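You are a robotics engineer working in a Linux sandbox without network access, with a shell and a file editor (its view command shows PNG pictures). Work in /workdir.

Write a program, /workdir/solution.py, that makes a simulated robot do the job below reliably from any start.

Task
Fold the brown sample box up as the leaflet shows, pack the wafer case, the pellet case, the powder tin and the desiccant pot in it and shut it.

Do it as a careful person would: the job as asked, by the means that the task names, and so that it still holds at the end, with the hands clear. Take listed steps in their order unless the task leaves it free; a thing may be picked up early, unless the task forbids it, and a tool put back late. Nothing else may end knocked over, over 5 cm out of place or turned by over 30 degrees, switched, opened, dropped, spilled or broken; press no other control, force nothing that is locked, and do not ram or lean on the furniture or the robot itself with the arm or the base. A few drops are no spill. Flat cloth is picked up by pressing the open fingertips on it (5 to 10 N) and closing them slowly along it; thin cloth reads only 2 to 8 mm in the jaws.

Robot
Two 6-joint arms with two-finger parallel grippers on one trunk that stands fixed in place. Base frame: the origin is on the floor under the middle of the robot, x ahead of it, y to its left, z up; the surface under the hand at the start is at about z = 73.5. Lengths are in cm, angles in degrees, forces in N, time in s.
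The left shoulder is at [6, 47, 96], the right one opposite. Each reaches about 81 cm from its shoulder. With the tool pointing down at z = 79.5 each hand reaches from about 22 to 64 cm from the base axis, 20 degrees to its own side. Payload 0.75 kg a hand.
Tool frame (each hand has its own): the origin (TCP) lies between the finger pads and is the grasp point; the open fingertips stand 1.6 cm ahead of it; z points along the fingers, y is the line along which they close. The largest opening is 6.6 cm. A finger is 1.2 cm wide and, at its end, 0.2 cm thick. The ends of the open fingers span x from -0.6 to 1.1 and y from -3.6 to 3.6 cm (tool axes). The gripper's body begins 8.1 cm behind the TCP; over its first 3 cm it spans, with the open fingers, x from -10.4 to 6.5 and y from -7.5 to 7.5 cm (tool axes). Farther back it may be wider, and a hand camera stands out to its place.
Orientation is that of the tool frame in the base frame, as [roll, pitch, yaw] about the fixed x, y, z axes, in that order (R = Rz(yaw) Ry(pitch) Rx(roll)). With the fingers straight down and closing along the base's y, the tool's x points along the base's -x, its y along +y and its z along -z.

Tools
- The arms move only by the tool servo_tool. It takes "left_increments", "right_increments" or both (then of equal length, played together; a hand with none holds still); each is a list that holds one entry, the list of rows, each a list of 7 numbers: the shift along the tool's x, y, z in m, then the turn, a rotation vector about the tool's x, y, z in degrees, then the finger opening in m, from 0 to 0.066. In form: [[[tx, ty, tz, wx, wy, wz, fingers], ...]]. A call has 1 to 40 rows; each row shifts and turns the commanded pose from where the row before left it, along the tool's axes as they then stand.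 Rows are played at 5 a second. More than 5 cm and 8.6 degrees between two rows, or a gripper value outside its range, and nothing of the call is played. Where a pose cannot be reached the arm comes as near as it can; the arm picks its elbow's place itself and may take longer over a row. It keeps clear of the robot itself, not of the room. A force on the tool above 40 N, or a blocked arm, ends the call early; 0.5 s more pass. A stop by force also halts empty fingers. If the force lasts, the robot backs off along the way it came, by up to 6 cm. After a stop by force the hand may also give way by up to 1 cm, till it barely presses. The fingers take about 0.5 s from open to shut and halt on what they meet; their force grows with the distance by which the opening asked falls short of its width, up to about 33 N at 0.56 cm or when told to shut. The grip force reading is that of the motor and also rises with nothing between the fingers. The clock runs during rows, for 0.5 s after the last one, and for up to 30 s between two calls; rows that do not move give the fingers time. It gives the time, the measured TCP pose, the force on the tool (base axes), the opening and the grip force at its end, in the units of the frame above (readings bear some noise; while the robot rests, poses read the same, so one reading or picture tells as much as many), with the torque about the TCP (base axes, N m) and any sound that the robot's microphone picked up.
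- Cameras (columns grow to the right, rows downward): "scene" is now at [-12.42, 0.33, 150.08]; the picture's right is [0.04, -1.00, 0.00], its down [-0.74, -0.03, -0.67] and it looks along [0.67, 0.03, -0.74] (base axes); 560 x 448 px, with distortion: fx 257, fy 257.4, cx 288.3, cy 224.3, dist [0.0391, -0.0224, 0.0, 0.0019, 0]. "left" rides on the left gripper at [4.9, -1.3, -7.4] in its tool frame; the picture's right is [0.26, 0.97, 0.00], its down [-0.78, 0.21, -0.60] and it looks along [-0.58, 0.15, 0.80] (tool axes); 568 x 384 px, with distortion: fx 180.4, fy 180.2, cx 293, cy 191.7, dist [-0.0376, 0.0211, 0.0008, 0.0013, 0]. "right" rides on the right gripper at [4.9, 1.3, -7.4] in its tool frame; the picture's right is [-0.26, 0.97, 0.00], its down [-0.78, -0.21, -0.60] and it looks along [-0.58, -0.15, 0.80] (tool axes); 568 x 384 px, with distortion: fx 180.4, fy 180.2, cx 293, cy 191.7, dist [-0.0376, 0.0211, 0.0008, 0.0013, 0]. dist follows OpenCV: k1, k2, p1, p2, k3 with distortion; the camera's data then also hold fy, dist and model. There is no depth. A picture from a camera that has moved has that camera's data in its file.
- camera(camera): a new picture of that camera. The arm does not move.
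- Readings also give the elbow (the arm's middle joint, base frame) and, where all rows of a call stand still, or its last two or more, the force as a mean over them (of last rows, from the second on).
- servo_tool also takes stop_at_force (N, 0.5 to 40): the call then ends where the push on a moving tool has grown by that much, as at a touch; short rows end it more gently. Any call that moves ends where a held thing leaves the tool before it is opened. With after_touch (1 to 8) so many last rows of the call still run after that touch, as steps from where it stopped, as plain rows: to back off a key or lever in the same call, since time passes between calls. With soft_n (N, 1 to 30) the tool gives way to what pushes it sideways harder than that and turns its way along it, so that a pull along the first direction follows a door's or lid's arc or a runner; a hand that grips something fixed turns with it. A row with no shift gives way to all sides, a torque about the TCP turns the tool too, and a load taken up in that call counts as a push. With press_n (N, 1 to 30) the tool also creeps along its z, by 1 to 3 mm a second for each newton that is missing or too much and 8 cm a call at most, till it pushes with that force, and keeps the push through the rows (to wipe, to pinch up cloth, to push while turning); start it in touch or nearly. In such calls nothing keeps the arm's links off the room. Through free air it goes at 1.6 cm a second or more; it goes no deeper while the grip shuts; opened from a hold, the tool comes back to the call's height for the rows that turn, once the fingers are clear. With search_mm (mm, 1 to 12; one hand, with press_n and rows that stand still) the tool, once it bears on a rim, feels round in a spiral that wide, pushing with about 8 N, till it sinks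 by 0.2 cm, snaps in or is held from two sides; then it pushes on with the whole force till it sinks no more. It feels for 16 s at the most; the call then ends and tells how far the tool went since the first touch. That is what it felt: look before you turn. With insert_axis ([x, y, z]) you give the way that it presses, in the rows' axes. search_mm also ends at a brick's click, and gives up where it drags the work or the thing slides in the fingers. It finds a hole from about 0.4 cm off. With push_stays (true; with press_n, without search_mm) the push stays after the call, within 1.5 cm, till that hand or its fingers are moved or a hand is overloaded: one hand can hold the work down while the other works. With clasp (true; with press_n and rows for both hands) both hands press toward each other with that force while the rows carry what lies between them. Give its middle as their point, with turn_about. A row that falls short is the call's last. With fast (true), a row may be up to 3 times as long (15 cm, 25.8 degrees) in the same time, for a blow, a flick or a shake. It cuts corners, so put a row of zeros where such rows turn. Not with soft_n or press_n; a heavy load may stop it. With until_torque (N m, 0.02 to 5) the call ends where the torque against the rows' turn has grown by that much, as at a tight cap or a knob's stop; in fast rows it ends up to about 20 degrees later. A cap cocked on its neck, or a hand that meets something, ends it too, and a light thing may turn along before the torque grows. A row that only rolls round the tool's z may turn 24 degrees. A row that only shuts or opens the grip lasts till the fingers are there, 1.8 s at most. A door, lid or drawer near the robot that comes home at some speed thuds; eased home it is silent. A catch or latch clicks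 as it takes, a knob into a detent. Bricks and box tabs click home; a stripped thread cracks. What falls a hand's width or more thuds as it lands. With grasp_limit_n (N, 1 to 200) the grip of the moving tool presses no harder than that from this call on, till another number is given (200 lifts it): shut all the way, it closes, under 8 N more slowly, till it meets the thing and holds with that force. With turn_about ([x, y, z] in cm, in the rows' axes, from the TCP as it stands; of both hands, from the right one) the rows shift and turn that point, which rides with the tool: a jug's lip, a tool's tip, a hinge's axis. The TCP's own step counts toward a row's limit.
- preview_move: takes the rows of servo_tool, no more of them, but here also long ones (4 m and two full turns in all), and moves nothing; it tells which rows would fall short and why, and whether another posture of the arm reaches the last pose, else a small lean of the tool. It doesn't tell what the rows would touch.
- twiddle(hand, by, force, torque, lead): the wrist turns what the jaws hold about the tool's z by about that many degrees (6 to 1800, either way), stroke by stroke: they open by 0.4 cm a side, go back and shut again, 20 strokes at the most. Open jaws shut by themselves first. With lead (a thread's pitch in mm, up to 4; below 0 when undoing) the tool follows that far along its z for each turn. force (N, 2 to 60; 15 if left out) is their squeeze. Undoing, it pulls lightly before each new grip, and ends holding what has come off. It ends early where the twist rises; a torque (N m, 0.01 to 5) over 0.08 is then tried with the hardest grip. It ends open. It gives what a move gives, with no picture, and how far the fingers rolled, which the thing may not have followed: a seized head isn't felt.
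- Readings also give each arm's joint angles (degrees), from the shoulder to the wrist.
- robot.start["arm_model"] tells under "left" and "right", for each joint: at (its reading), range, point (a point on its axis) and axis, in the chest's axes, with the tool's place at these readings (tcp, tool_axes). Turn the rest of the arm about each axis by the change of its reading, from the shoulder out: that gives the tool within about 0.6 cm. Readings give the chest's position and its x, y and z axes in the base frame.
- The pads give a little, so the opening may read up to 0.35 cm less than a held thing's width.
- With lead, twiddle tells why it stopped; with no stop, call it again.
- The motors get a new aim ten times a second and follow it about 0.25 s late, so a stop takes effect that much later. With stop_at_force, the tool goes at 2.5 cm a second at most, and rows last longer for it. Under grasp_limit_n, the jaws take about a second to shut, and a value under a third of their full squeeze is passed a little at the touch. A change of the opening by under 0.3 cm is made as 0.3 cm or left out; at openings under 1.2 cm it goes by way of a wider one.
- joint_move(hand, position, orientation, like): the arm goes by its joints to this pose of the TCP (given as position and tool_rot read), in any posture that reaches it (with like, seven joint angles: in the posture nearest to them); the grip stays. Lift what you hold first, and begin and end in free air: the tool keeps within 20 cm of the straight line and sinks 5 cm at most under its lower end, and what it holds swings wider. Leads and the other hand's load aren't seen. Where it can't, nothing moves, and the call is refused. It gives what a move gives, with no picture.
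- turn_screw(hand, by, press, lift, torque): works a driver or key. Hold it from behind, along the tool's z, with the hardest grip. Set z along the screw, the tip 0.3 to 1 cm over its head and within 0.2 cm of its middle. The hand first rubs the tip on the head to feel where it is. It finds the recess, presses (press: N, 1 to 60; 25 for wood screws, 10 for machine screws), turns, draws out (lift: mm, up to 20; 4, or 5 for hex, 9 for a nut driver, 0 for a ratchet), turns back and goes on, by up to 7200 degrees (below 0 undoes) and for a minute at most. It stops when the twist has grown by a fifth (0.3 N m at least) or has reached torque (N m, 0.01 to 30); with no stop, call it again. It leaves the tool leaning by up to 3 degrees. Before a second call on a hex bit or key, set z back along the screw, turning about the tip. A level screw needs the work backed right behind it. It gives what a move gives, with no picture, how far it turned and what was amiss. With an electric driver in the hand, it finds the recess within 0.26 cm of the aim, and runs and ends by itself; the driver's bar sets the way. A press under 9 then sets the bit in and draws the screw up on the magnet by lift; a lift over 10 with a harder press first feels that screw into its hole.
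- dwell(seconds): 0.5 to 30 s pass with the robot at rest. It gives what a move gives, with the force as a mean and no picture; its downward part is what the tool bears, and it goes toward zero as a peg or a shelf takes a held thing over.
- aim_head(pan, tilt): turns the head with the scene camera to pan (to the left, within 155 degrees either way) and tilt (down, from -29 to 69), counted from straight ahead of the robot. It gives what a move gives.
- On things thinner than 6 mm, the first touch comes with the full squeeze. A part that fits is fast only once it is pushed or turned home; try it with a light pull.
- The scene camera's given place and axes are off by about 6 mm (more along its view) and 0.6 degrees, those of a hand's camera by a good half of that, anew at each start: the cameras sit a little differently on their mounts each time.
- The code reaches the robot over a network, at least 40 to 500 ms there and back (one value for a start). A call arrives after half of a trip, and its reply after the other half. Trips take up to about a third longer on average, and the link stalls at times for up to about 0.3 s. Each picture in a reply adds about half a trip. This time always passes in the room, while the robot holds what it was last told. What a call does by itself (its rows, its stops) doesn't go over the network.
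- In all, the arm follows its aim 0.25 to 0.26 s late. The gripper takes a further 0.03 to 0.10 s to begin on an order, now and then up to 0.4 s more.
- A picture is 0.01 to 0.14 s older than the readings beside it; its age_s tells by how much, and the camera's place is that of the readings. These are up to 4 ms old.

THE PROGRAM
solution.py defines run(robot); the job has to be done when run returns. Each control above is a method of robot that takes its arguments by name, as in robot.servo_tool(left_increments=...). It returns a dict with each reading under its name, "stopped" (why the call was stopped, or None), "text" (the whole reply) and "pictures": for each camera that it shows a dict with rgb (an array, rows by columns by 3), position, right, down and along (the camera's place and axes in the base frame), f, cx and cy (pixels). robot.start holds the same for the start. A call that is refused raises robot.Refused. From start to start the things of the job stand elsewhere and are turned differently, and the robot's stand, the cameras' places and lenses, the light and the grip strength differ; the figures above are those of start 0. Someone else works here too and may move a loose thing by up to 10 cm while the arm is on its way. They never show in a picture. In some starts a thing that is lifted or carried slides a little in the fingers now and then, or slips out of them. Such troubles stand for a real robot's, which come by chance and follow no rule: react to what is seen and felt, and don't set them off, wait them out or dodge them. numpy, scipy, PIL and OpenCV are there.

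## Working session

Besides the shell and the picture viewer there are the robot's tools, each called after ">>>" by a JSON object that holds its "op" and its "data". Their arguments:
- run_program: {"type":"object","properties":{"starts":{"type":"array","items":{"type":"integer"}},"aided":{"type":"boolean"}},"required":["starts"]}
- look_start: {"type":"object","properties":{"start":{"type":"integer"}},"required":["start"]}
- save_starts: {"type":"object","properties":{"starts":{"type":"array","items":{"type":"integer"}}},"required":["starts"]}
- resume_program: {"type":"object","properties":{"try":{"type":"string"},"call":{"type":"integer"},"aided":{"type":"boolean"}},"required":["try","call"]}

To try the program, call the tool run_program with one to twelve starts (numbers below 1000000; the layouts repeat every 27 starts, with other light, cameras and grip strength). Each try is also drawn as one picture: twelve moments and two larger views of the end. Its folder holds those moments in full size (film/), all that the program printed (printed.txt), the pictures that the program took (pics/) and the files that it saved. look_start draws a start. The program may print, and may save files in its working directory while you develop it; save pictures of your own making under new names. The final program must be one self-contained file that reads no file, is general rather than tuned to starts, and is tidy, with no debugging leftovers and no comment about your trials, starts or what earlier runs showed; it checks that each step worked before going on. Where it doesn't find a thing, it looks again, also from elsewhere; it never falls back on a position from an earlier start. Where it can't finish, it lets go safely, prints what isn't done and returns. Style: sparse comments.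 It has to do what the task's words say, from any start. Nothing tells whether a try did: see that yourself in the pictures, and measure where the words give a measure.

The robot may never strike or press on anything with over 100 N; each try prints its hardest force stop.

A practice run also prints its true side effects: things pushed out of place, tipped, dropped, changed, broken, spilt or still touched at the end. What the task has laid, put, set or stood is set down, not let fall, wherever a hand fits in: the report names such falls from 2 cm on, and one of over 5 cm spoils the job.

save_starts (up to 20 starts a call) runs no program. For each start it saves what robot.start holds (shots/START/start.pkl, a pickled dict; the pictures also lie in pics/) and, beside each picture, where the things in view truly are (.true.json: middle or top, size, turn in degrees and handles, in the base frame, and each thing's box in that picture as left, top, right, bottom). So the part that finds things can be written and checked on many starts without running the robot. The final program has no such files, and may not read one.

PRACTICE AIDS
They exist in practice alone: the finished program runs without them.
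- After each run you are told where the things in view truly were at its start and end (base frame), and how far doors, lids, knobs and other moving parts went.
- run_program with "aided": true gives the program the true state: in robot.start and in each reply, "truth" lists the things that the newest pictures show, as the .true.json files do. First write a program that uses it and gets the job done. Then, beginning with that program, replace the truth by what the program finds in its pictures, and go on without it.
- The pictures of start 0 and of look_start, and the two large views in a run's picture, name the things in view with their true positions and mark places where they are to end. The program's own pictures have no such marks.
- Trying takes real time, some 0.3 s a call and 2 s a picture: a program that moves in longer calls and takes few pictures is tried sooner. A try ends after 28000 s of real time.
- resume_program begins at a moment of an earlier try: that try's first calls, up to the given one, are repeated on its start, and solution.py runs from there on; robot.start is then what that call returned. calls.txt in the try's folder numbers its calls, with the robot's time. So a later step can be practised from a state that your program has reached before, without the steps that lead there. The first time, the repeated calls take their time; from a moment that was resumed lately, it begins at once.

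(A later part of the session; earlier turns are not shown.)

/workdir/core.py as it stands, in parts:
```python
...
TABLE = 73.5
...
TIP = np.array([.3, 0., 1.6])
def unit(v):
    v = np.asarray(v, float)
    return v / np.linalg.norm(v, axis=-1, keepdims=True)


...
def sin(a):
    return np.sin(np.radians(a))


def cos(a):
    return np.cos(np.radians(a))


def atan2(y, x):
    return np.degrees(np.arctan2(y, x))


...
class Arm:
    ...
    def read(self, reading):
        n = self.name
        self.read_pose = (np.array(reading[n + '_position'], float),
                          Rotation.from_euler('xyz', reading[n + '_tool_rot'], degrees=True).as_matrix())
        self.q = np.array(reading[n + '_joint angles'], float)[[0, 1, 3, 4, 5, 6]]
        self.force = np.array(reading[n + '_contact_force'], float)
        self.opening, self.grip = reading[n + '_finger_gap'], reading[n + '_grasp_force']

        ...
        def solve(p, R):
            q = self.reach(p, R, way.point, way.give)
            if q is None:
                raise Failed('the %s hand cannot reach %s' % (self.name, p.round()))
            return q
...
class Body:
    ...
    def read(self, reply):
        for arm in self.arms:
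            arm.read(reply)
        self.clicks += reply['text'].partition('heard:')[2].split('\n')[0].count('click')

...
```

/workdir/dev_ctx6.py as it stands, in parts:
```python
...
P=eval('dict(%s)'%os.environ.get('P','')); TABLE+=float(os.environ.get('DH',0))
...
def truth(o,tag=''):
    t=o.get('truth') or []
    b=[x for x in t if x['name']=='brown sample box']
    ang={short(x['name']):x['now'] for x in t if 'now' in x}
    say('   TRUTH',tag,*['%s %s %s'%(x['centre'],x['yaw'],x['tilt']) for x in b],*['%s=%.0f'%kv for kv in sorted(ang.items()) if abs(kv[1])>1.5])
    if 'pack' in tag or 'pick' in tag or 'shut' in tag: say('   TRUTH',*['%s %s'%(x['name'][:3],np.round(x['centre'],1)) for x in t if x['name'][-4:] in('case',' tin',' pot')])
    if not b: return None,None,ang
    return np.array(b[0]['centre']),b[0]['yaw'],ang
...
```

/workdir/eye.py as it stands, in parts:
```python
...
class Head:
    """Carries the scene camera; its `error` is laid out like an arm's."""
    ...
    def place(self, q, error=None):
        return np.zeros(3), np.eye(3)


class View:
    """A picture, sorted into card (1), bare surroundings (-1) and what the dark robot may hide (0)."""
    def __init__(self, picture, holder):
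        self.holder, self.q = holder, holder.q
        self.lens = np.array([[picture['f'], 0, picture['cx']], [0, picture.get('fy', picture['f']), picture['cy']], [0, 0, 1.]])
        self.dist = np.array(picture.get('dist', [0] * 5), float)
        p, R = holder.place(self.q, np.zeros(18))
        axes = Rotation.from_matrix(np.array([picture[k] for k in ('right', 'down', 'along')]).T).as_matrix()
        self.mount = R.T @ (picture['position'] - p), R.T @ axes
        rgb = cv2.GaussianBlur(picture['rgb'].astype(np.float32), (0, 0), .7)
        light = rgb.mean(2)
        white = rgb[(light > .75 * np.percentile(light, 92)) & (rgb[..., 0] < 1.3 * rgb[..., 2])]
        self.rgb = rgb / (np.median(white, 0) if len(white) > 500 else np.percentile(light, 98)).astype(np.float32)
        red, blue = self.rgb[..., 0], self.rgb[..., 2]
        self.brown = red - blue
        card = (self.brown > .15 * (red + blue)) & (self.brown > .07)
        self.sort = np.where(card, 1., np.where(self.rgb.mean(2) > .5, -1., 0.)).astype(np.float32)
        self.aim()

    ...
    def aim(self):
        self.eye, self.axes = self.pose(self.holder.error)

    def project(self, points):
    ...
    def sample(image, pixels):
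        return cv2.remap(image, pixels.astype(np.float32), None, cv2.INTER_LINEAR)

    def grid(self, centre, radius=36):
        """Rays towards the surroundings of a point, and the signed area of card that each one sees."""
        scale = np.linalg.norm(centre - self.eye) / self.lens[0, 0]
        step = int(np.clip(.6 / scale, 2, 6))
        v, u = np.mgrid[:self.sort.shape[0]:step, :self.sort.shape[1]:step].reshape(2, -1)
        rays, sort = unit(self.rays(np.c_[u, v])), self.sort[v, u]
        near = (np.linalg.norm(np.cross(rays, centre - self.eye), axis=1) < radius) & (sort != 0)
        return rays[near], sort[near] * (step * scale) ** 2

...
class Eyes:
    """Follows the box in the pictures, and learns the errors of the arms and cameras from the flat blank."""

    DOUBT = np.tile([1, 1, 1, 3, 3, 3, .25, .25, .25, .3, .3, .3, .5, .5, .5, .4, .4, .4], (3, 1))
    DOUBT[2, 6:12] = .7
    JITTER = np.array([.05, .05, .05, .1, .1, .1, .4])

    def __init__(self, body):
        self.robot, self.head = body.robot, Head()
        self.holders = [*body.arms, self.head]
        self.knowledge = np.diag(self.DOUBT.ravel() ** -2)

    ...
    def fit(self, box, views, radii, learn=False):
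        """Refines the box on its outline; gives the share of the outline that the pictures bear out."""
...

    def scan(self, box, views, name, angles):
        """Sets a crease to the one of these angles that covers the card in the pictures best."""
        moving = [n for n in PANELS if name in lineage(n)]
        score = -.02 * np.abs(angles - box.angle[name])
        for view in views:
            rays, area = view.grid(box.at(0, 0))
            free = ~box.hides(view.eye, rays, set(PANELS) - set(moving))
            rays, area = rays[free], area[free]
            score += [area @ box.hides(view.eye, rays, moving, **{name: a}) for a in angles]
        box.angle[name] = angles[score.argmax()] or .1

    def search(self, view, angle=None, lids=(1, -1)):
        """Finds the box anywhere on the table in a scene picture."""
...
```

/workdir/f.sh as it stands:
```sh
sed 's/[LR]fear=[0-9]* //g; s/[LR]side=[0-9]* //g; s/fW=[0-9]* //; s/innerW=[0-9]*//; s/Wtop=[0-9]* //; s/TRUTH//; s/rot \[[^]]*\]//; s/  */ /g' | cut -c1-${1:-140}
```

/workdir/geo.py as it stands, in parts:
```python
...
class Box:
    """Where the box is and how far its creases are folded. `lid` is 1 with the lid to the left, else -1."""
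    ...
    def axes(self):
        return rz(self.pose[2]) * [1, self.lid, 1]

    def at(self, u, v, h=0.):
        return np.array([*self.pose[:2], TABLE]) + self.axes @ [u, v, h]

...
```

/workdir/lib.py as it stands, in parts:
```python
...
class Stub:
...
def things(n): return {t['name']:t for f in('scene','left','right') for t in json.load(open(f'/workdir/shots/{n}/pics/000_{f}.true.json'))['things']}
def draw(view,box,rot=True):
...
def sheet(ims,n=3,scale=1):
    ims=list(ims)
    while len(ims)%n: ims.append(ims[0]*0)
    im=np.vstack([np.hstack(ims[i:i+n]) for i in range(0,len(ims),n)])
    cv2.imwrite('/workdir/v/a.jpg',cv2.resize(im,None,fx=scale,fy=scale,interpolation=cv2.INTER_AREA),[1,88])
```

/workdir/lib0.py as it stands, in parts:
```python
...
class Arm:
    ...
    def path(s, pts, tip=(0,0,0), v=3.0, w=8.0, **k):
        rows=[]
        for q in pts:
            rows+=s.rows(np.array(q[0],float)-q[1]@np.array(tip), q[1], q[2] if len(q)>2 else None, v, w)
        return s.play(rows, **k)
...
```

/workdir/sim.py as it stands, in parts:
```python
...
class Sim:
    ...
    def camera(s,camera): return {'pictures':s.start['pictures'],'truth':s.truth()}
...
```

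```bash
cd /workdir; for r in runs/035*; do echo $r; grep -E "share|^left|^right|^scene|#" $r/log.txt | cut -c1-150; done; tail -14 runs/035_start27/log.txt | sh f.sh 100
```

```text
runs/035_start27
share 0.9787310742609949 [45.68 13.77 11.51] {'name': 'brown sample box', 'centre': [45.7, 13.6, 73.6], 'size': [16.3, 15.3, 0.3], 'yaw': -169.0, 'til
left [-0.15 -0.03 -0.21 -0.84  1.74  0.8   0.23  0.08  0.16  0.02 -0.12 -0.03  0.06 -0.03 -0.23  0.11  0.04  0.02]
right [ 0.58  0.29 -0.19 -1.   -1.3  -5.72  0.16  0.03 -0.34 -0.12  0.02 -0.06 -0.14  0.13 -0.19 -0.26 -0.38  0.09]
scene [ 0.    0.    0.    0.    0.    0.    0.16 -0.18 -0.8  -0.27 -0.05 -0.07  0.    0.    0.    0.    0.    0.  ]
runs/035_start28
share 0.9750641730839751 [46.91 20.38 -0.24] {'name': 'brown sample box', 'centre': [46.7, 19.8, 73.6], 'size': [16.3, 15.3, 0.3], 'yaw': -1.0, 'tilt'
left [-0.11 -0.34 -0.02 -1.25  0.58  1.32  0.   -0.23  0.12 -0.04 -0.13  0.01  0.17 -0.   -0.18  0.07  0.28  0.02]
right [ 0.84  0.25 -0.22 -0.55 -2.95 -0.85  0.19 -0.14 -0.27 -0.33 -0.02  0.02 -0.09 -0.11  0.04 -0.35 -0.17  0.13]
scene [ 0.    0.    0.    0.    0.    0.   -0.13  0.2  -0.13  0.57  0.35  0.01  0.    0.    0.    0.    0.    0.  ]
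runs/035_start42
share 0.9127239320165366 [40.91  3.14  9.31] {'name': 'brown sample box', 'centre': [40.6, 3.1, 73.6], 'size': [16.3, 15.3, 0.3], 'yaw': 9.0, 'tilt': 
left [-0.25  0.    0.33  0.72 -2.22 -2.72  0.11  0.38 -0.78 -0.25  0.05 -0.02 -0.21  0.18  0.16  0.19 -0.06  0.04]
right [ 0.15 -0.06  0.09 -0.35 -1.28  4.62  0.14  0.09 -0.12 -0.25 -0.1   0.04  0.05 -0.03 -0.16 -0.02 -0.07  0.02]
scene [ 0.    0.    0.    0.    0.    0.    0.31 -0.27 -1.08 -0.05 -0.2  -0.68  0.    0.    0.    0.    0.    0.  ]
runs/035_start44
share 0.9820183486238532 [ 45.93 -11.74   6.93] {'name': 'brown sample box', 'centre': [45.5, -12.0, 73.6], 'size': [16.3, 15.3, 0.3], 'yaw': 7.0, 'ti
left [-1.52  0.12 -0.35  4.72  1.05  3.14  0.26  0.09 -0.11 -0.21 -0.01 -0.05  0.24  0.27 -0.04 -0.07  0.06  0.24]
right [ 0.   -0.13 -0.32  1.53 -2.1  -1.29  0.14  0.16 -0.14 -0.22 -0.15 -0.03 -0.31 -0.1  -0.31  0.03  0.07  0.  ]
scene [ 0.    0.    0.    0.    0.    0.    0.14 -0.32  0.02 -0.1  -0.25  0.03  0.    0.    0.    0.    0.    0.  ]
33.3 r aim [ 55.6 -35.8 8. ] err [-0.16 -0. -0.24] push [0. 0. 0.] F [-8. -2. 0.] gap 6.6 0.0
35.4 r aim [ 42.5 -20.6 8. ] err [-0.14 0.24 -0.04] push [0. 0. 0.] F [ 8. 6. -3.] gap 6.6 0.0
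joint_move
 [-0.04 0. -0.85]
joint_move
 [-0.09 0.08 -0.85]
38.9 l aim [40. 34.9 17.5] err [-0.27 0.01 -0.42] push [0. 0. 0.] F [ 0. -1. -5.] gap 6.6 0.0
38.9 r aim [ 40. -30.9 17.5] err [-0.15 -0.03 -0.23] push [0. 0. 0.] F [-6. -2. -2.] gap 6.6 0.1
40.1 l aim [36. 30.9 11.5] err [-0.08 0.01 -0.06] push [0. 0. 0.] F [ 0. -0. 3.] gap 6.6 0.0
40.1 r aim [ 36. -34.9 11.5] err [ 0. 0.12 -0.09] push [0. 0. 0.] F [ 6. 3. -2.] gap 6.6 0.1
41.3 l aim [40. 30.9 17.5] err [-0.17 0. -0.37] push [0. 0. 0.] F [-5. 3. -1.] gap 6.6 0.1
41.3 r aim [ 40. -34.9 17.5] err [-0.28 0.19 -0.2 ] push [0. 0. 0.] F [-6. -1. -1.] gap 6.6 0.1
42.5 l aim [36. 34.9 11.5] err [ 0.08 -0.04 -0.04] push [0. 0. 0.] F [ 7. -2. -2.] gap 6.6 0.1
42.5 r aim [ 36. -30.9 11.5] err [-0.15 0.07 -0.1 ] push [0. 0. 0.] F [ 0. -1. 2.] gap 6.6 0.0
```

```bash
cd /workdir
cat >> lib.py <<'E'
def records(f):
    with open(f,'rb') as h:
        while True:
            try: yield pickle.load(h)
            except EOFError: return
def load(run,calibrated=True):
    """-> Eyes, views (with .truth)"""
    run=glob.glob('/workdir/runs/'+run+'*')[0]; r=Stub(10); E=Eyes(Body(r)); H={h.name:h for h in E.holders}
    fs=[f for f in sorted(glob.glob(run+'/pics/*.png')) if not os.path.basename(f).startswith('000')]; D=list(records(run+'/views.pkl')); V=[]
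    if calibrated:
        for d in D: H[d['name']].error=d['error']
    for f,d in zip(fs[-len(D):],D):
        c=json.load(open(f[:-3]+'json')); c['rgb']=cv2.imread(f)[:,:,::-1]; c['position']=np.array(c['position']); assert d['name'] in f,(f,d['name'])
        H[d['name']].q=d['q']; v=View(c,H[d['name']]); v.truth={t['name']:t for t in d['truth'] or []}; v.file=os.path.basename(f)[:-4]; v.d=d; v.raw=c['rgb']; V.append(v)
    return E,V
E
cat > t3.py <<'E'
from lib import *
ims=[]
for run in('035_start42','035_start28'):
    E,V=load(run); T=V[0].truth['brown sample box']; b=Box(*T['centre'][:2],T['yaw'],1); E.fit(b,V[1:17],(1,.5,.25))
    print([ '%.2f'%E.fit(copy.deepcopy(b),[v],(.25,)) for v in V[1:17]])
    if '42' in run: ims+=[draw(V[i],b) for i in(3,9,11,10)]
    ims+=[cv2.rotate(v.raw[...,::-1],cv2.ROTATE_180) for v in V[18:22]]
sheet(ims,4,.8)
E
python3 t3.py
```

```text
['0.84', '0.84', '0.79', '0.85', '0.77', '0.82', '0.83', '0.84', '0.88', '0.88', '0.15', '0.88', '0.89', '0.88', '0.83', '0.79']
['0.88', '0.88', '0.89', '0.89', '0.84', '0.84', '0.87', '0.83', '0.84', '0.89', '0.90', '0.86', '0.89', '0.88', '0.87', '0.85']
```

View /workdir/v/a.jpg

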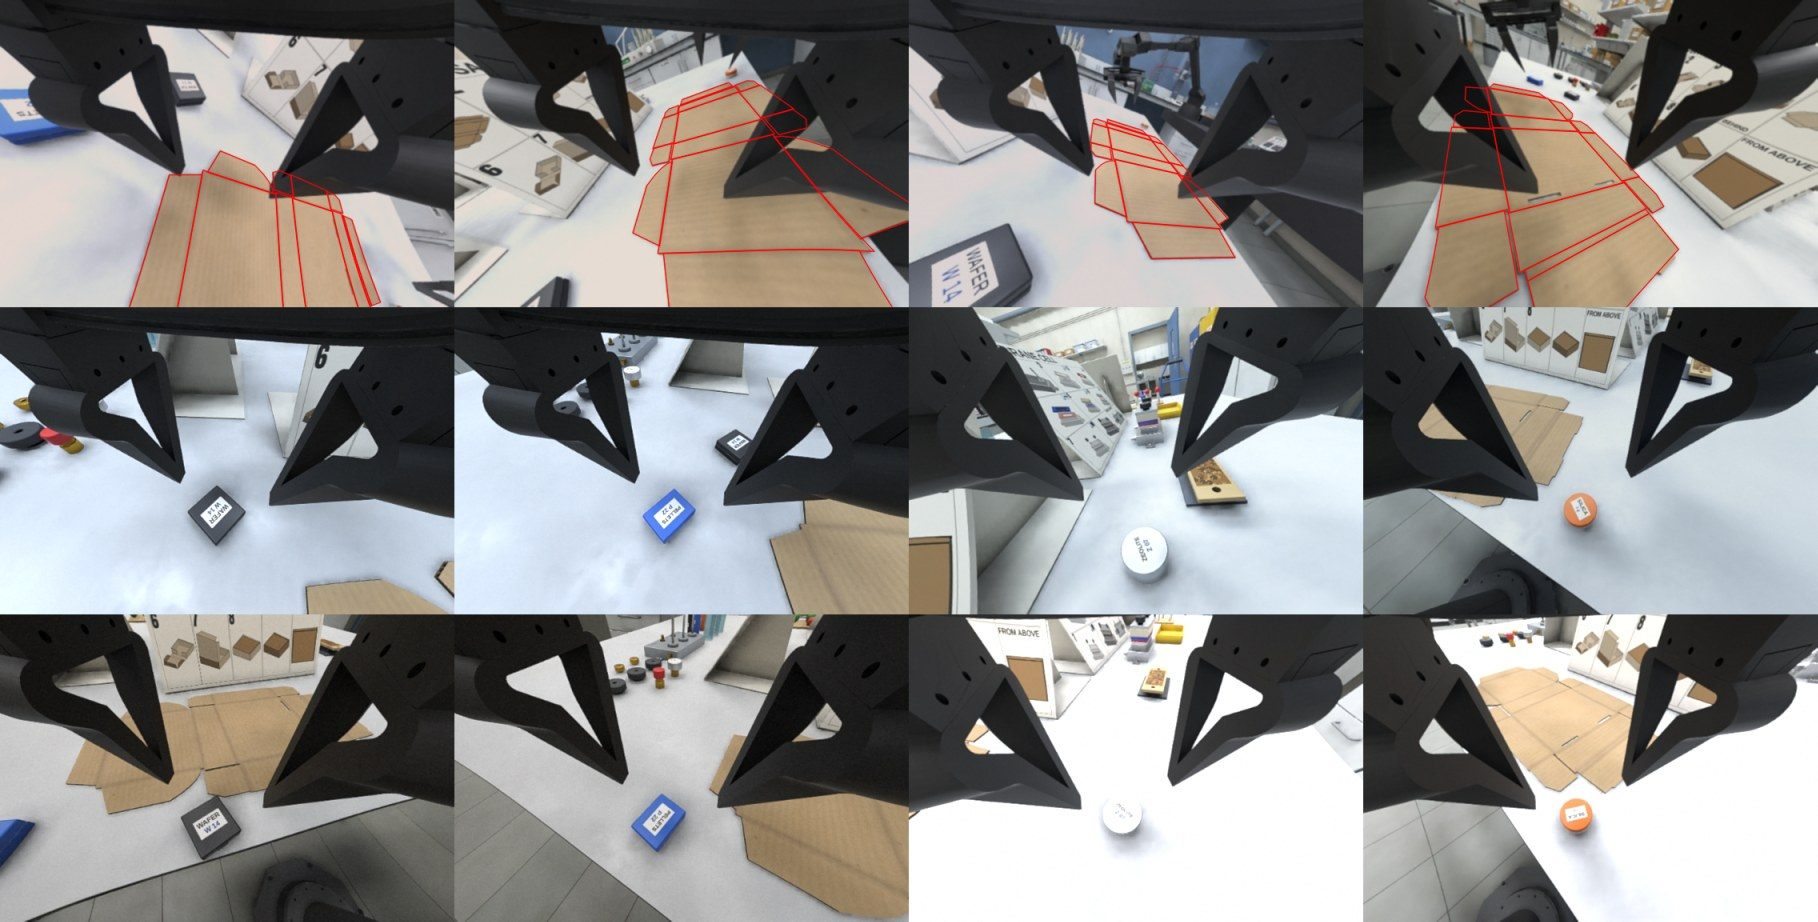

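```bash
cd /workdir && cat > t4.py <<'E'
from lib import *
ims=[]
for run in('035_start27','035_start28','035_start42','035_start44'):
    E,V=load(run); T=V[0].truth['brown sample box']; b=Box(*T['centre'][:2],(T['yaw']+90)%180-90,-1 if '27' in run else 1); E.fit(b,V[1:17],(1,.5,.25))
    for name in('left','right','scene'):
        W=[v for v in V[:18] if v.holder.name==name]; st=[]
        for v in W:
            px=v.project(b.at(0,0,.25)+np.random.uniform([-7,-16,0],[7,28,0],(800,3))@b.axes.T); px=px[((px>0)&(px<[559,383])).all(1)].astype(int)
            c=v.rgb[px[:,1],px[:,0]]; c=c[c.mean(1)>.4]; ch=(c[:,0]-c[:,2])/(c[:,0]+c[:,2]); st.append(np.percentile(ch,30))
        s='%s %s card chroma %.2f..%.2f'%(run[-2:],name,min(st),max(st))
        if name!='scene':
            m=np.max([cv2.GaussianBlur(v.rgb.mean(2),(0,0),.3) for v in W],0); v=W[0]; p,R=v.holder.place(v.q); eye=R.T@(v.eye-p)
            # rectify on the planes of the inner faces
            for sy in(1,-1):
                x,z=np.meshgrid(np.arange(-1.5,2.5,.02),np.arange(-1.5,2.5,.02)); P=np.stack([x,0*x+sy*v.d['gap']/2,z],-1)
                im=v.sample(m,v.project(p+P@R.T)); im=cv2.cvtColor((im.clip(0,1)*255).astype(np.uint8),8)
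                cv2.line(im,(0,155),(199,155),(0,0,255)); cv2.line(im,(75,0),(75,199),(0,0,255)); cv2.line(im,(115,0),(115,199),(0,0,255)); cv2.putText(im,run[-2:]+name[0],(2,195),0,.5,(255,0,0)); ims.append(im)
        print(s)
sheet(ims,4)
E
python3 t4.py
```

```text
27 left card chroma 0.20..0.23
27 right card chroma 0.19..0.22
27 scene card chroma 0.21..0.21
28 left card chroma 0.18..0.22
28 right card chroma 0.18..0.20
28 scene card chroma 0.20..0.20
42 left card chroma 0.15..0.22
42 right card chroma 0.17..0.20
42 scene card chroma 0.19..0.19
44 left card chroma 0.22..0.23
44 right card chroma 0.19..0.22
44 scene card chroma 0.22..0.22
```

View /workdir/v/a.jpg

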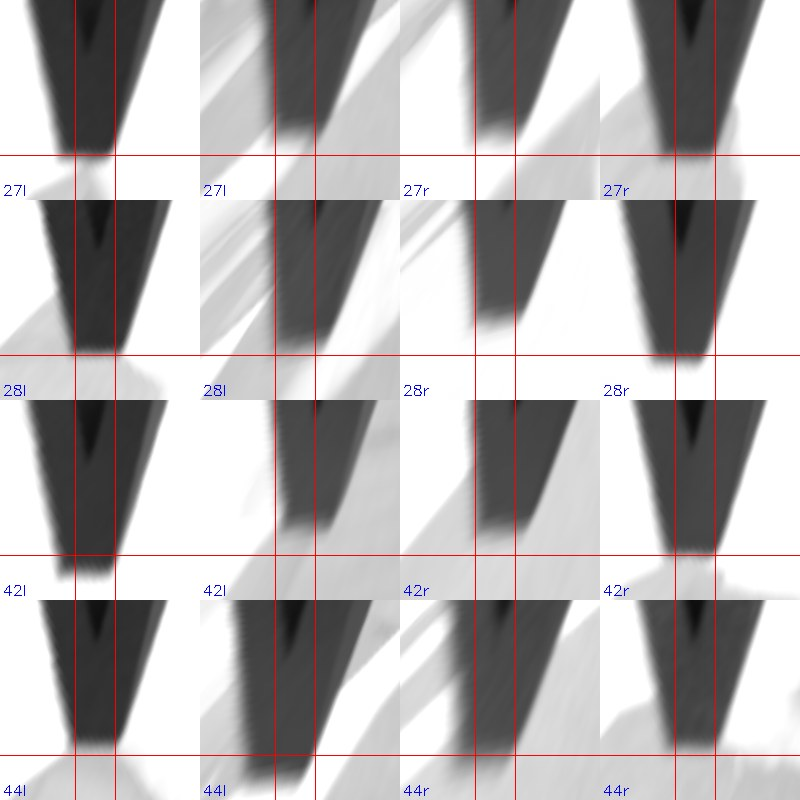

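```bash
cd /workdir && python3 - <<'E'
s=open('eye.py').read()
a=s.index("        light = rgb.mean(2)"); b=s.index("        red, blue = ")
s=s[:a]+'''        bright = rgb[rgb.mean(2) >= .75 * np.percentile(rgb.mean(2), 92)] + 1
        warmth = bright[:, 0] / bright[:, 2]
        self.rgb = rgb / np.median(bright[warmth < 1.12 * np.percentile(warmth, 20)], 0)
'''+s[b:]
s=s.replace("(self.brown > .15 * (red + blue)) & (self.brown > .07)","(self.brown > .115 * (red + blue)) & (self.brown > .07)")
s=s.replace("3, 3, 3, .25, .25, .25, .3, .3, .3,","3, 3, 3, .35, .35, .35, .35, .35, .35,")
s=s.replace('''    def scan(self''','''    def sight_fingers(self, arm, views):
        """Refines a hand camera's mount from the ends of the open fingers, which are dark in all pictures."""
        view, light = views[0], np.max([v.rgb.mean(2) for v in views], 0)
        p, R = arm.place(view.q)
        x, z = np.meshgrid(np.arange(-.9, 1.6, .03), np.arange(-.5, 3.5, .03))
        for y in -3.3, 3.3:
            dark = view.sample(light, view.project(p + np.stack([x, 0 * x + y, z], -1) @ R.T)) < .5
            end = z[dark].max(initial=0)
            if not .3 < end < 3.3:
                continue
            seen = np.array([x[dark & (z > end - .5)].mean(), y, end])
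            ray = seen - R.T @ (view.eye - p)
            across = np.eye(3) - np.outer(unit(ray), unit(ray))
            H, first = np.zeros((3, 54)), 18 * self.holders.index(arm) + 6
            H[:, first:first + 6] = across @ np.c_[np.eye(3), np.radians(np.cross(np.eye(3), ray)).T] / .04
            self.knowledge = self.knowledge + H.T @ H
            change = np.linalg.solve(self.knowledge, H.T @ across @ (TIP + [0, y, 0] - seen) / .04)
            for holder, error in zip(self.holders, change.reshape(3, 18)):
                holder.error = holder.error + error
            view.aim()
            p, R = arm.place(view.q)

    def scan(self''')
s=s.replace('''    def grid(self''','''    def plan(self, centre, half, scale):
        """The picture laid on the level plane through `centre`, and where each of its pixels lies."""
        x, y = np.meshgrid(*[np.arange(-h, h + scale / 2, scale) for h in half], indexing='ij')
        spots = np.stack([x, y, 0 * x], -1) + centre
        return self.sample(self.rgb, self.project(spots)), spots

    def grid(self''')
s+='''

# ---------------------------------------------------------------- seeing the things to pack

# Length, width (none if round), height, and the colour of the top beside a white table with its leeway.
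THINGS = {'wafer case': (4.6, 4.6, 1.8, (.3, 0, 0), (.25, .12, .12)),
          'pellet case': (4.8, 3.6, 1.8, (.6, -.55, -.1), (.35, .3, .2)),
          'powder tin': (4.4, None, 2., (.85, 0, 0), (.3, .1, .1)),
          'desiccant pot': (3.6, None, 2., (.75, .65, -.06), (.35, .3, .12))}


def find_thing(view, name, centre, half, scale=.1):
    """The best match for a thing's top within `half` cm of `centre`: its place, its turn and how good it is."""
    length, width, height, colour, leeway = THINGS[name]
    image, spots = view.plan([*centre[:2], TABLE + height], np.add(half, 4), scale)
    grads = [cv2.Sobel(image, -1, dy, dx) / 8 / scale for dx, dy in ((1, 0), (0, 1))]
    xx, yy, xy = (np.sum(a * b, 2) for a, b in ((grads[0],) * 2, (grads[1],) * 2, grads))
    field = np.array([xx - yy, 2 * xy]) / (xx + yy + .06 ** 2)
    tint = image @ np.array([[1 / 3, 1, -.5], [1 / 3, 0, 1], [1 / 3, -1, -.5]], np.float32)
    x, y = np.meshgrid(*[np.arange(-round(3.6 / scale), round(3.6 / scale) + 1) * scale] * 2, indexing='ij')
    within = (np.abs(spots[..., :2] - centre[:2]) <= half).all(2)
    best = (None, 0., 0.)
    for yaw in range(0, 90 if width == length else 180, 5) if width else [0]:
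        if width:
            a, b = np.abs(x * cos(yaw) + y * sin(yaw)) - length / 2, np.abs(y * cos(yaw) - x * sin(yaw)) - width / 2
            depth, normal = -np.maximum(a, b), yaw + 90 * (b > a)
        else:
            depth, normal = length / 2 - np.hypot(x, y), atan2(y, x)
        edge, band = np.exp(-(depth / (1.1 * scale)) ** 2), np.exp(-((depth - .4) / .15) ** 2)
        shape = sum(cv2.filter2D(f, -1, edge * k(2 * normal) / edge.sum()) for f, k in zip(field, (cos, sin)))
        off = (cv2.filter2D(tint, -1, band / band.sum()) - colour) / leeway
        score = within * shape / (1 + np.sum(off ** 4, 2))
        at = np.unravel_index(score.argmax(), score.shape)
        if score[at] > best[2]:
            best = spots[at], yaw, score[at]
    find_thing.last = tint, spots, band
    return best
'''
open('eye.py','w').write(s)
E
cat > t5.py <<'E'
from lib import *
for run in('035_start27','035_start28','035_start42','035_start44'):
    E,V=load(run,False); b=E.search(V[0]); T=V[0].truth['brown sample box']; t=time.time()
    sh=E.fit(b,V[:18],(4,3,2,1.2,.7,.4,.25,.25),learn=True)
    for h in E.holders[:2]:
        e=h.error.copy(); E.sight_fingers(h,[v for v in V[:18] if v.holder is h]); print('  mount',h.error[6:12],'d',(h.error-e)[3:9])
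    for v in V: v.aim()
    print(run,'%.2f %.2f'%(sh,E.fit(b,V[:18],(.25,))),b.pose,'%.1fs'%(time.time()-t))
    for n,v in zip(THINGS,V[18:]):
        T=v.truth[n]; p,yaw,s=find_thing(v,n,np.array(T['centre'])+[1,-1,0],(8,8)); per=90 if 'waf' in n else 180
        p2,y2,s2=find_thing(V[17],n,np.array([50,5,0]),(24,56),.2)
        print('  ',n[:3],(p-T['centre'])[:2],(yaw-T['yaw']+per/2)%per-per/2 if 'case' in n else '','%.2f'%s,'scene',(p2-T['centre'])[:2],(y2-T['yaw']+per/2)%per-per/2 if 'case' in n else '','%.2f'%s2)
E
python3 t5.py
```

```text
  mount [ 0.24  0.14  0.21  0.06 -0.16 -0.04] d [-0.    0.01 -0.07 -0.    0.06  0.05]
  mount [ 0.16 -0.04 -0.28 -0.18  0.01 -0.12] d [-0.   -0.04 -0.03 -0.01 -0.07  0.09]
035_start27 0.98 0.98 [45.73 13.78 11.51] 1.2s
   waf [-0.3  0.4] 1.0 0.90 scene [14.9 14.7] -34.0 0.40
   pel [-0.3  0.4] -1.0 0.88 scene [-0.6 -0.1] -1.0 0.39
   pow [0.1 0.5]  0.66 scene [ 2.5 70.7]  0.72
   des [0.3 0.2]  0.91 scene [0.2 0.3]  0.54
  mount [-0.09 -0.24  0.09 -0.03 -0.08 -0.06] d [-0.04 -0.04 -0.14 -0.09 -0.   -0.04]
  mount [ 0.26 -0.26 -0.09 -0.43 -0.07 -0.03] d [ 0.04 -0.12  0.04  0.07 -0.11  0.2 ]
035_start28 0.98 0.98 [46.92 20.38 -0.24] 1.2s
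   waf [-0.1  0.4] 1.0 0.84 scene [-0.2  0.1] 1.0 0.53
   pel [-0.2  0.3] 1.0 0.90 scene [-0.4  0.2] 1.0 0.50
   pow [-0.1  0.2]  0.51 scene [0.7 0.7]  0.69
   des [0.3 0.3]  0.94 scene [0.2 0.6]  0.32
  mount [ 0.05  0.5  -0.85 -0.18  0.06 -0.06] d [-0.02  0.1  -0.22 -0.05  0.12 -0.01]
  mount [ 0.08  0.03 -0.07 -0.31 -0.07 -0.08] d [-0.01 -0.02  0.04 -0.07 -0.07  0.08]
035_start42 0.98 0.97 [41.04  3.19  9.26] 1.1s
   waf [0.4 0.3] 1.0 0.90 scene [19.4 11.4] -44.0 0.36
   pel [0.3 0.2] 0.0 0.90 scene [0.3 0. ] -5.0 0.44
   pow [-0.5 -0.2]  0.60 scene [-1.2 83.6]  0.65
   des [0.5 0.1]  0.95 scene [0.3 0.2]  0.60
  mount [ 0.27  0.01 -0.1  -0.28  0.03  0.03] d [-0.01 -0.07  0.12 -0.   -0.08  0.02]
  mount [ 0.15  0.19 -0.08 -0.21 -0.14  0.  ] d [ 0.01 -0.07 -0.03 -0.    0.03  0.08]
035_start44 0.98 0.98 [ 45.88 -11.72   6.92] 1.3s
   waf [0.1 0.2] 1.0 0.91 scene [-0.1  0. ] 1.0 0.57
   pel [0.2 0.3] 0.0 0.85 scene [0.2 0.1] 0.0 0.69
   pow [0.6 0.2]  0.66 scene [0.6 0.4]  0.78
   des [0.6 0.4]  0.89 scene [0.4 0.4]  0.79
```

```bash
cd /workdir && cat > t6.py <<'E'
from lib import *
V=[]
for run in('035_start27','035_start28','035_start42','035_start44'):
    E,W=load(run); V.append((W[17],{k:t for w in W for k,t in w.truth.items()}))
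for n in(2,3,5,6,9,11,12,14,18,19,20,24):
    r=Stub(n); V.append((View(r.start['pictures']['scene'],Head()),things(n)))
rows=[]
for name in('wafer case','powder tin'):
    a=[];b=[]
    for v,T in V:
        c=np.array(T[name]['centre']); p,_,s=find_thing(v,name,c,(2,2),.2); q,_,s2=find_thing(v,name,np.array([52,c[1]+np.sign(c[1]-0)*0+38 if c[1]>0 else 45,0]),(22,30),.2)
        for L,x,sc in((a,p,s),(b,q,s2)):
            im=(v.plan(x,(5,5),.1)[0][::-1,::-1,::-1].clip(0,1.2)*210).astype(np.uint8).copy(); cv2.putText(im,'%.2f'%sc,(1,12),0,.45,(0,0,255)); L.append(im)
    rows+=a+b
sheet(rows,16)
E
python3 t6.py
```

```text
(no output)
```

View /workdir/v/a.jpg

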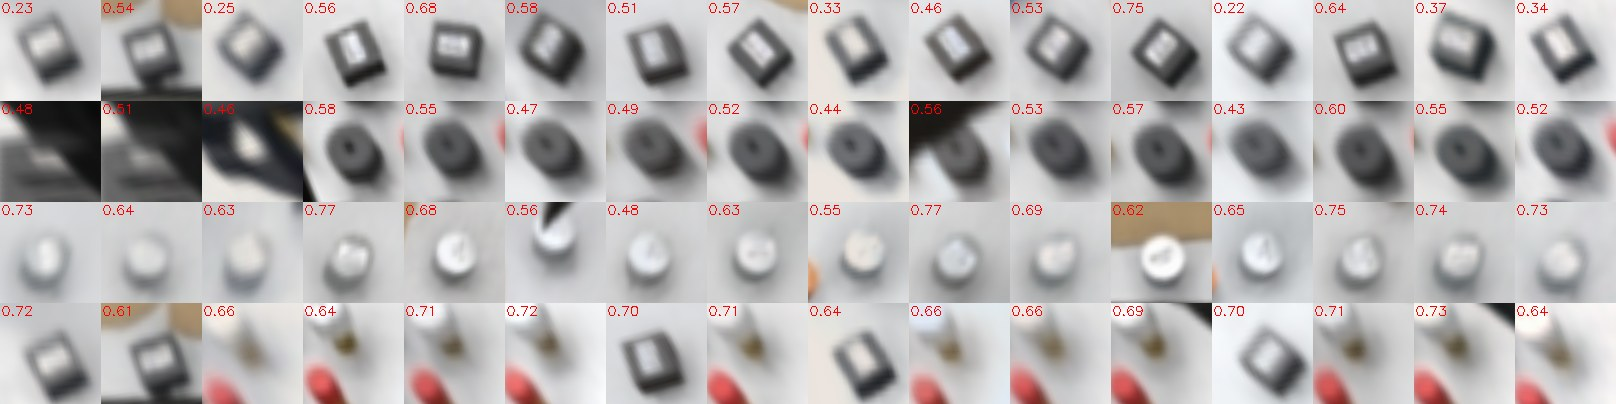

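```bash
cd /workdir && python3 - <<'E'
s=open('eye.py').read()
a=s.index("# Length, width"); b=s.index("def find_thing")
s=s[:a]+'''# Length, width (none if round), height, and the top's lightness, redness and greenness with their leeway.
THINGS = {'wafer case': (4.6, 4.6, 1.8, (.42, 0, 0), (.28, .14, .1)),
          'pellet case': (4.8, 3.6, 1.8, (.62, -.5, -.08), (.35, .32, .2)),
          'powder tin': (4.4, None, 2., (.95, 0, 0), (.25, .12, .08)),
          'desiccant pot': (3.6, None, 2., (.8, .55, -.06), (.35, .36, .14))}
LABEL = np.array([.95, 0, 0])


'''+s[b:]
a=s.index("        edge, band = np.exp"); b=s.index("        at = np.unravel")
s=s[:a]+'''        edge = np.exp(-(depth / (1.1 * scale)) ** 2)
        shape = sum(cv2.filter2D(f, -1, edge * k(2 * normal) / edge.sum()) for f, k in zip(field, (cos, sin)))
        misfit = 0
        for zone, expected in ((np.abs(depth - .4) < .2, colour), (np.hypot(x, y) < .9, .8 * LABEL + .2 * np.array(colour)),
                               (np.abs(depth + .6) < .3, .6 * LABEL + .3 * np.array(colour))):
            misfit += np.sum(((cv2.filter2D(tint, -1, zone / zone.sum()) - expected) / leeway) ** 4, 2)
        score = within * shape / (1 + misfit / 2)
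'''+s[b:]
s=s.replace("    find_thing.last = tint, spots, band\n","")
open('eye.py','w').write(s)
E
cat > t6.py <<'E'
from lib import *
V=[]
for run in('035_start27','035_start28','035_start42','035_start44'):
    E,W=load(run); V.append((W[17],{k:t for w in W for k,t in w.truth.items()}))
    print([ ['%.2f'%find_thing(v,m,np.array(v.truth[n]['centre']),(6,6))[2] for m in THINGS] for n,v in zip(THINGS,W[18:])])
for n in(2,3,5,6,9,11,12,14,18,19,20,24):
    r=Stub(n); V.append((View(r.start['pictures']['scene'],Head()),things(n)))
rows=[]; t=time.time()
for name in THINGS:
    a=[];b=[]
    for v,T in V:
        c=np.array(T[name]['centre']); p,_,s=find_thing(v,name,c,(2,2),.2); keep=v.rgb.copy(); u,w=v.project(p).astype(int); v.rgb[w-9:w+9,u-9:u+9]=.95
        q,_,s2=find_thing(v,name,np.array([51,4,0]),(22,55),.2); v.rgb=keep
        for L,x,sc in((a,p,s),(b,q,s2)):
            im=(v.plan(x,(5,5),.1)[0][::-1,::-1,::-1].clip(0,1.2)*210).astype(np.uint8).copy(); cv2.putText(im,'%.2f'%sc,(1,12),0,.45,(0,0,255)); L.append(im)
    rows+=a+b
sheet(rows,16); print((time.time()-t)/16)
E
python3 t6.py
```

```text
[['0.85', '0.19', '0.36', '0.13'], ['0.17', '0.83', '0.27', '0.11'], ['0.13', '0.12', '0.73', '0.16'], ['0.12', '0.08', '0.21', '0.90']]
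[['0.84', '0.18', '0.29', '0.32'], ['0.14', '0.88', '0.31', '0.09'], ['0.08', '0.12', '0.52', '0.11'], ['0.23', '0.13', '0.23', '0.92']]
[['0.85', '0.19', '0.42', '0.14'], ['0.19', '0.87', '0.32', '0.10'], ['0.32', '0.12', '0.63', '0.22'], ['0.20', '0.09', '0.31', '0.93']]
[['0.86', '0.18', '0.33', '0.13'], ['0.26', '0.79', '0.29', '0.11'], ['0.10', '0.12', '0.73', '0.15'], ['0.08', '0.07', '0.24', '0.87']]
7.936851739883423
```

View /workdir/v/a.jpg

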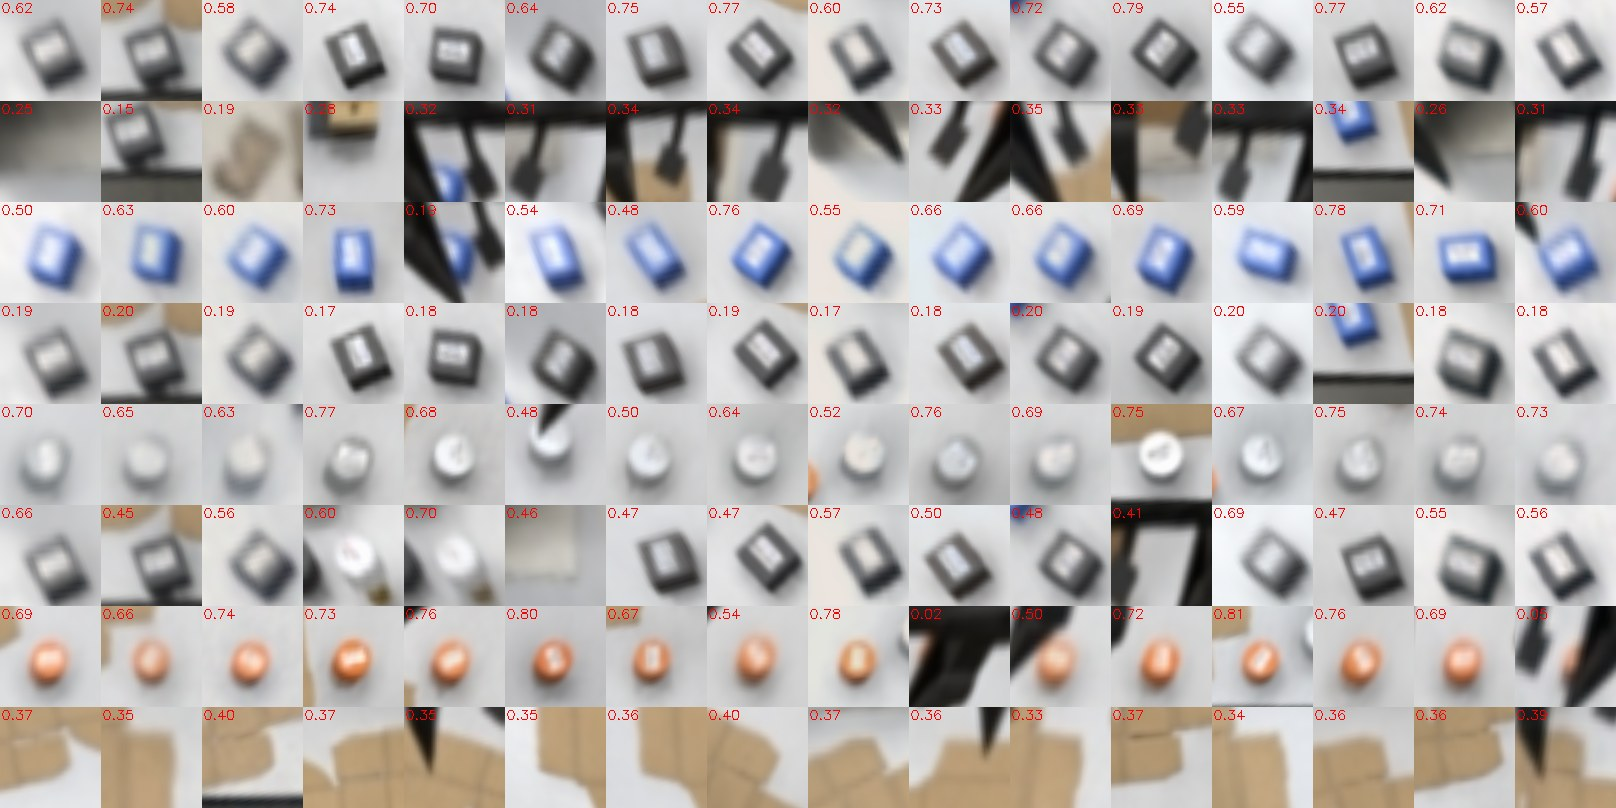

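```bash
cd /workdir && python3 - <<'E'
from lib import *
for a,o in list(records('runs/033_start10/log.pkl'))[-12:]:
    print(o['time'],[(t['name'][17:],t['now']) for t in o['truth'] if t['name'][17:] in('lid','lid flap')],len(o['truth']),end=' ; ')
ims=[]
for f in('228_left','234_left','240_right','246_right'):
    ims.append(cv2.rotate(cv2.imread(f'runs/033_start10/pics/{f}.png'),cv2.ROTATE_180))
sheet(ims,4,.75)
E
```

```text
549.5 [('lid flap', 58.9), ('lid', 0.4)] 16 ; 552.0 [('lid flap', 58.9), ('lid', 0.1)] 16 ; 556.5 [('lid flap', 58.9), ('lid', 0.1)] 16 ; 562.5 [('lid', 45.7), ('lid flap', 58.8)] 16 ; 566.1 [('lid flap', 58.8), ('lid', 46.2)] 16 ; 567.4 [('lid', 55.1), ('lid flap', 58.8)] 16 ; 569.6 [('lid flap', 58.8), ('lid', 61.0)] 16 ; 574.0 [('lid flap', 58.8), ('lid', 61.6)] 16 ; 577.0 [('lid flap', 106.5), ('lid', 74.8)] 16 ; 579.5 [('lid flap', 105.5), ('lid', 85.2)] 16 ; 583.3 [('lid flap', 84.9), ('lid', 94.7)] 16 ; 585.7 [('lid flap', 84.6), ('lid', 95.1)] 16 ; 
```

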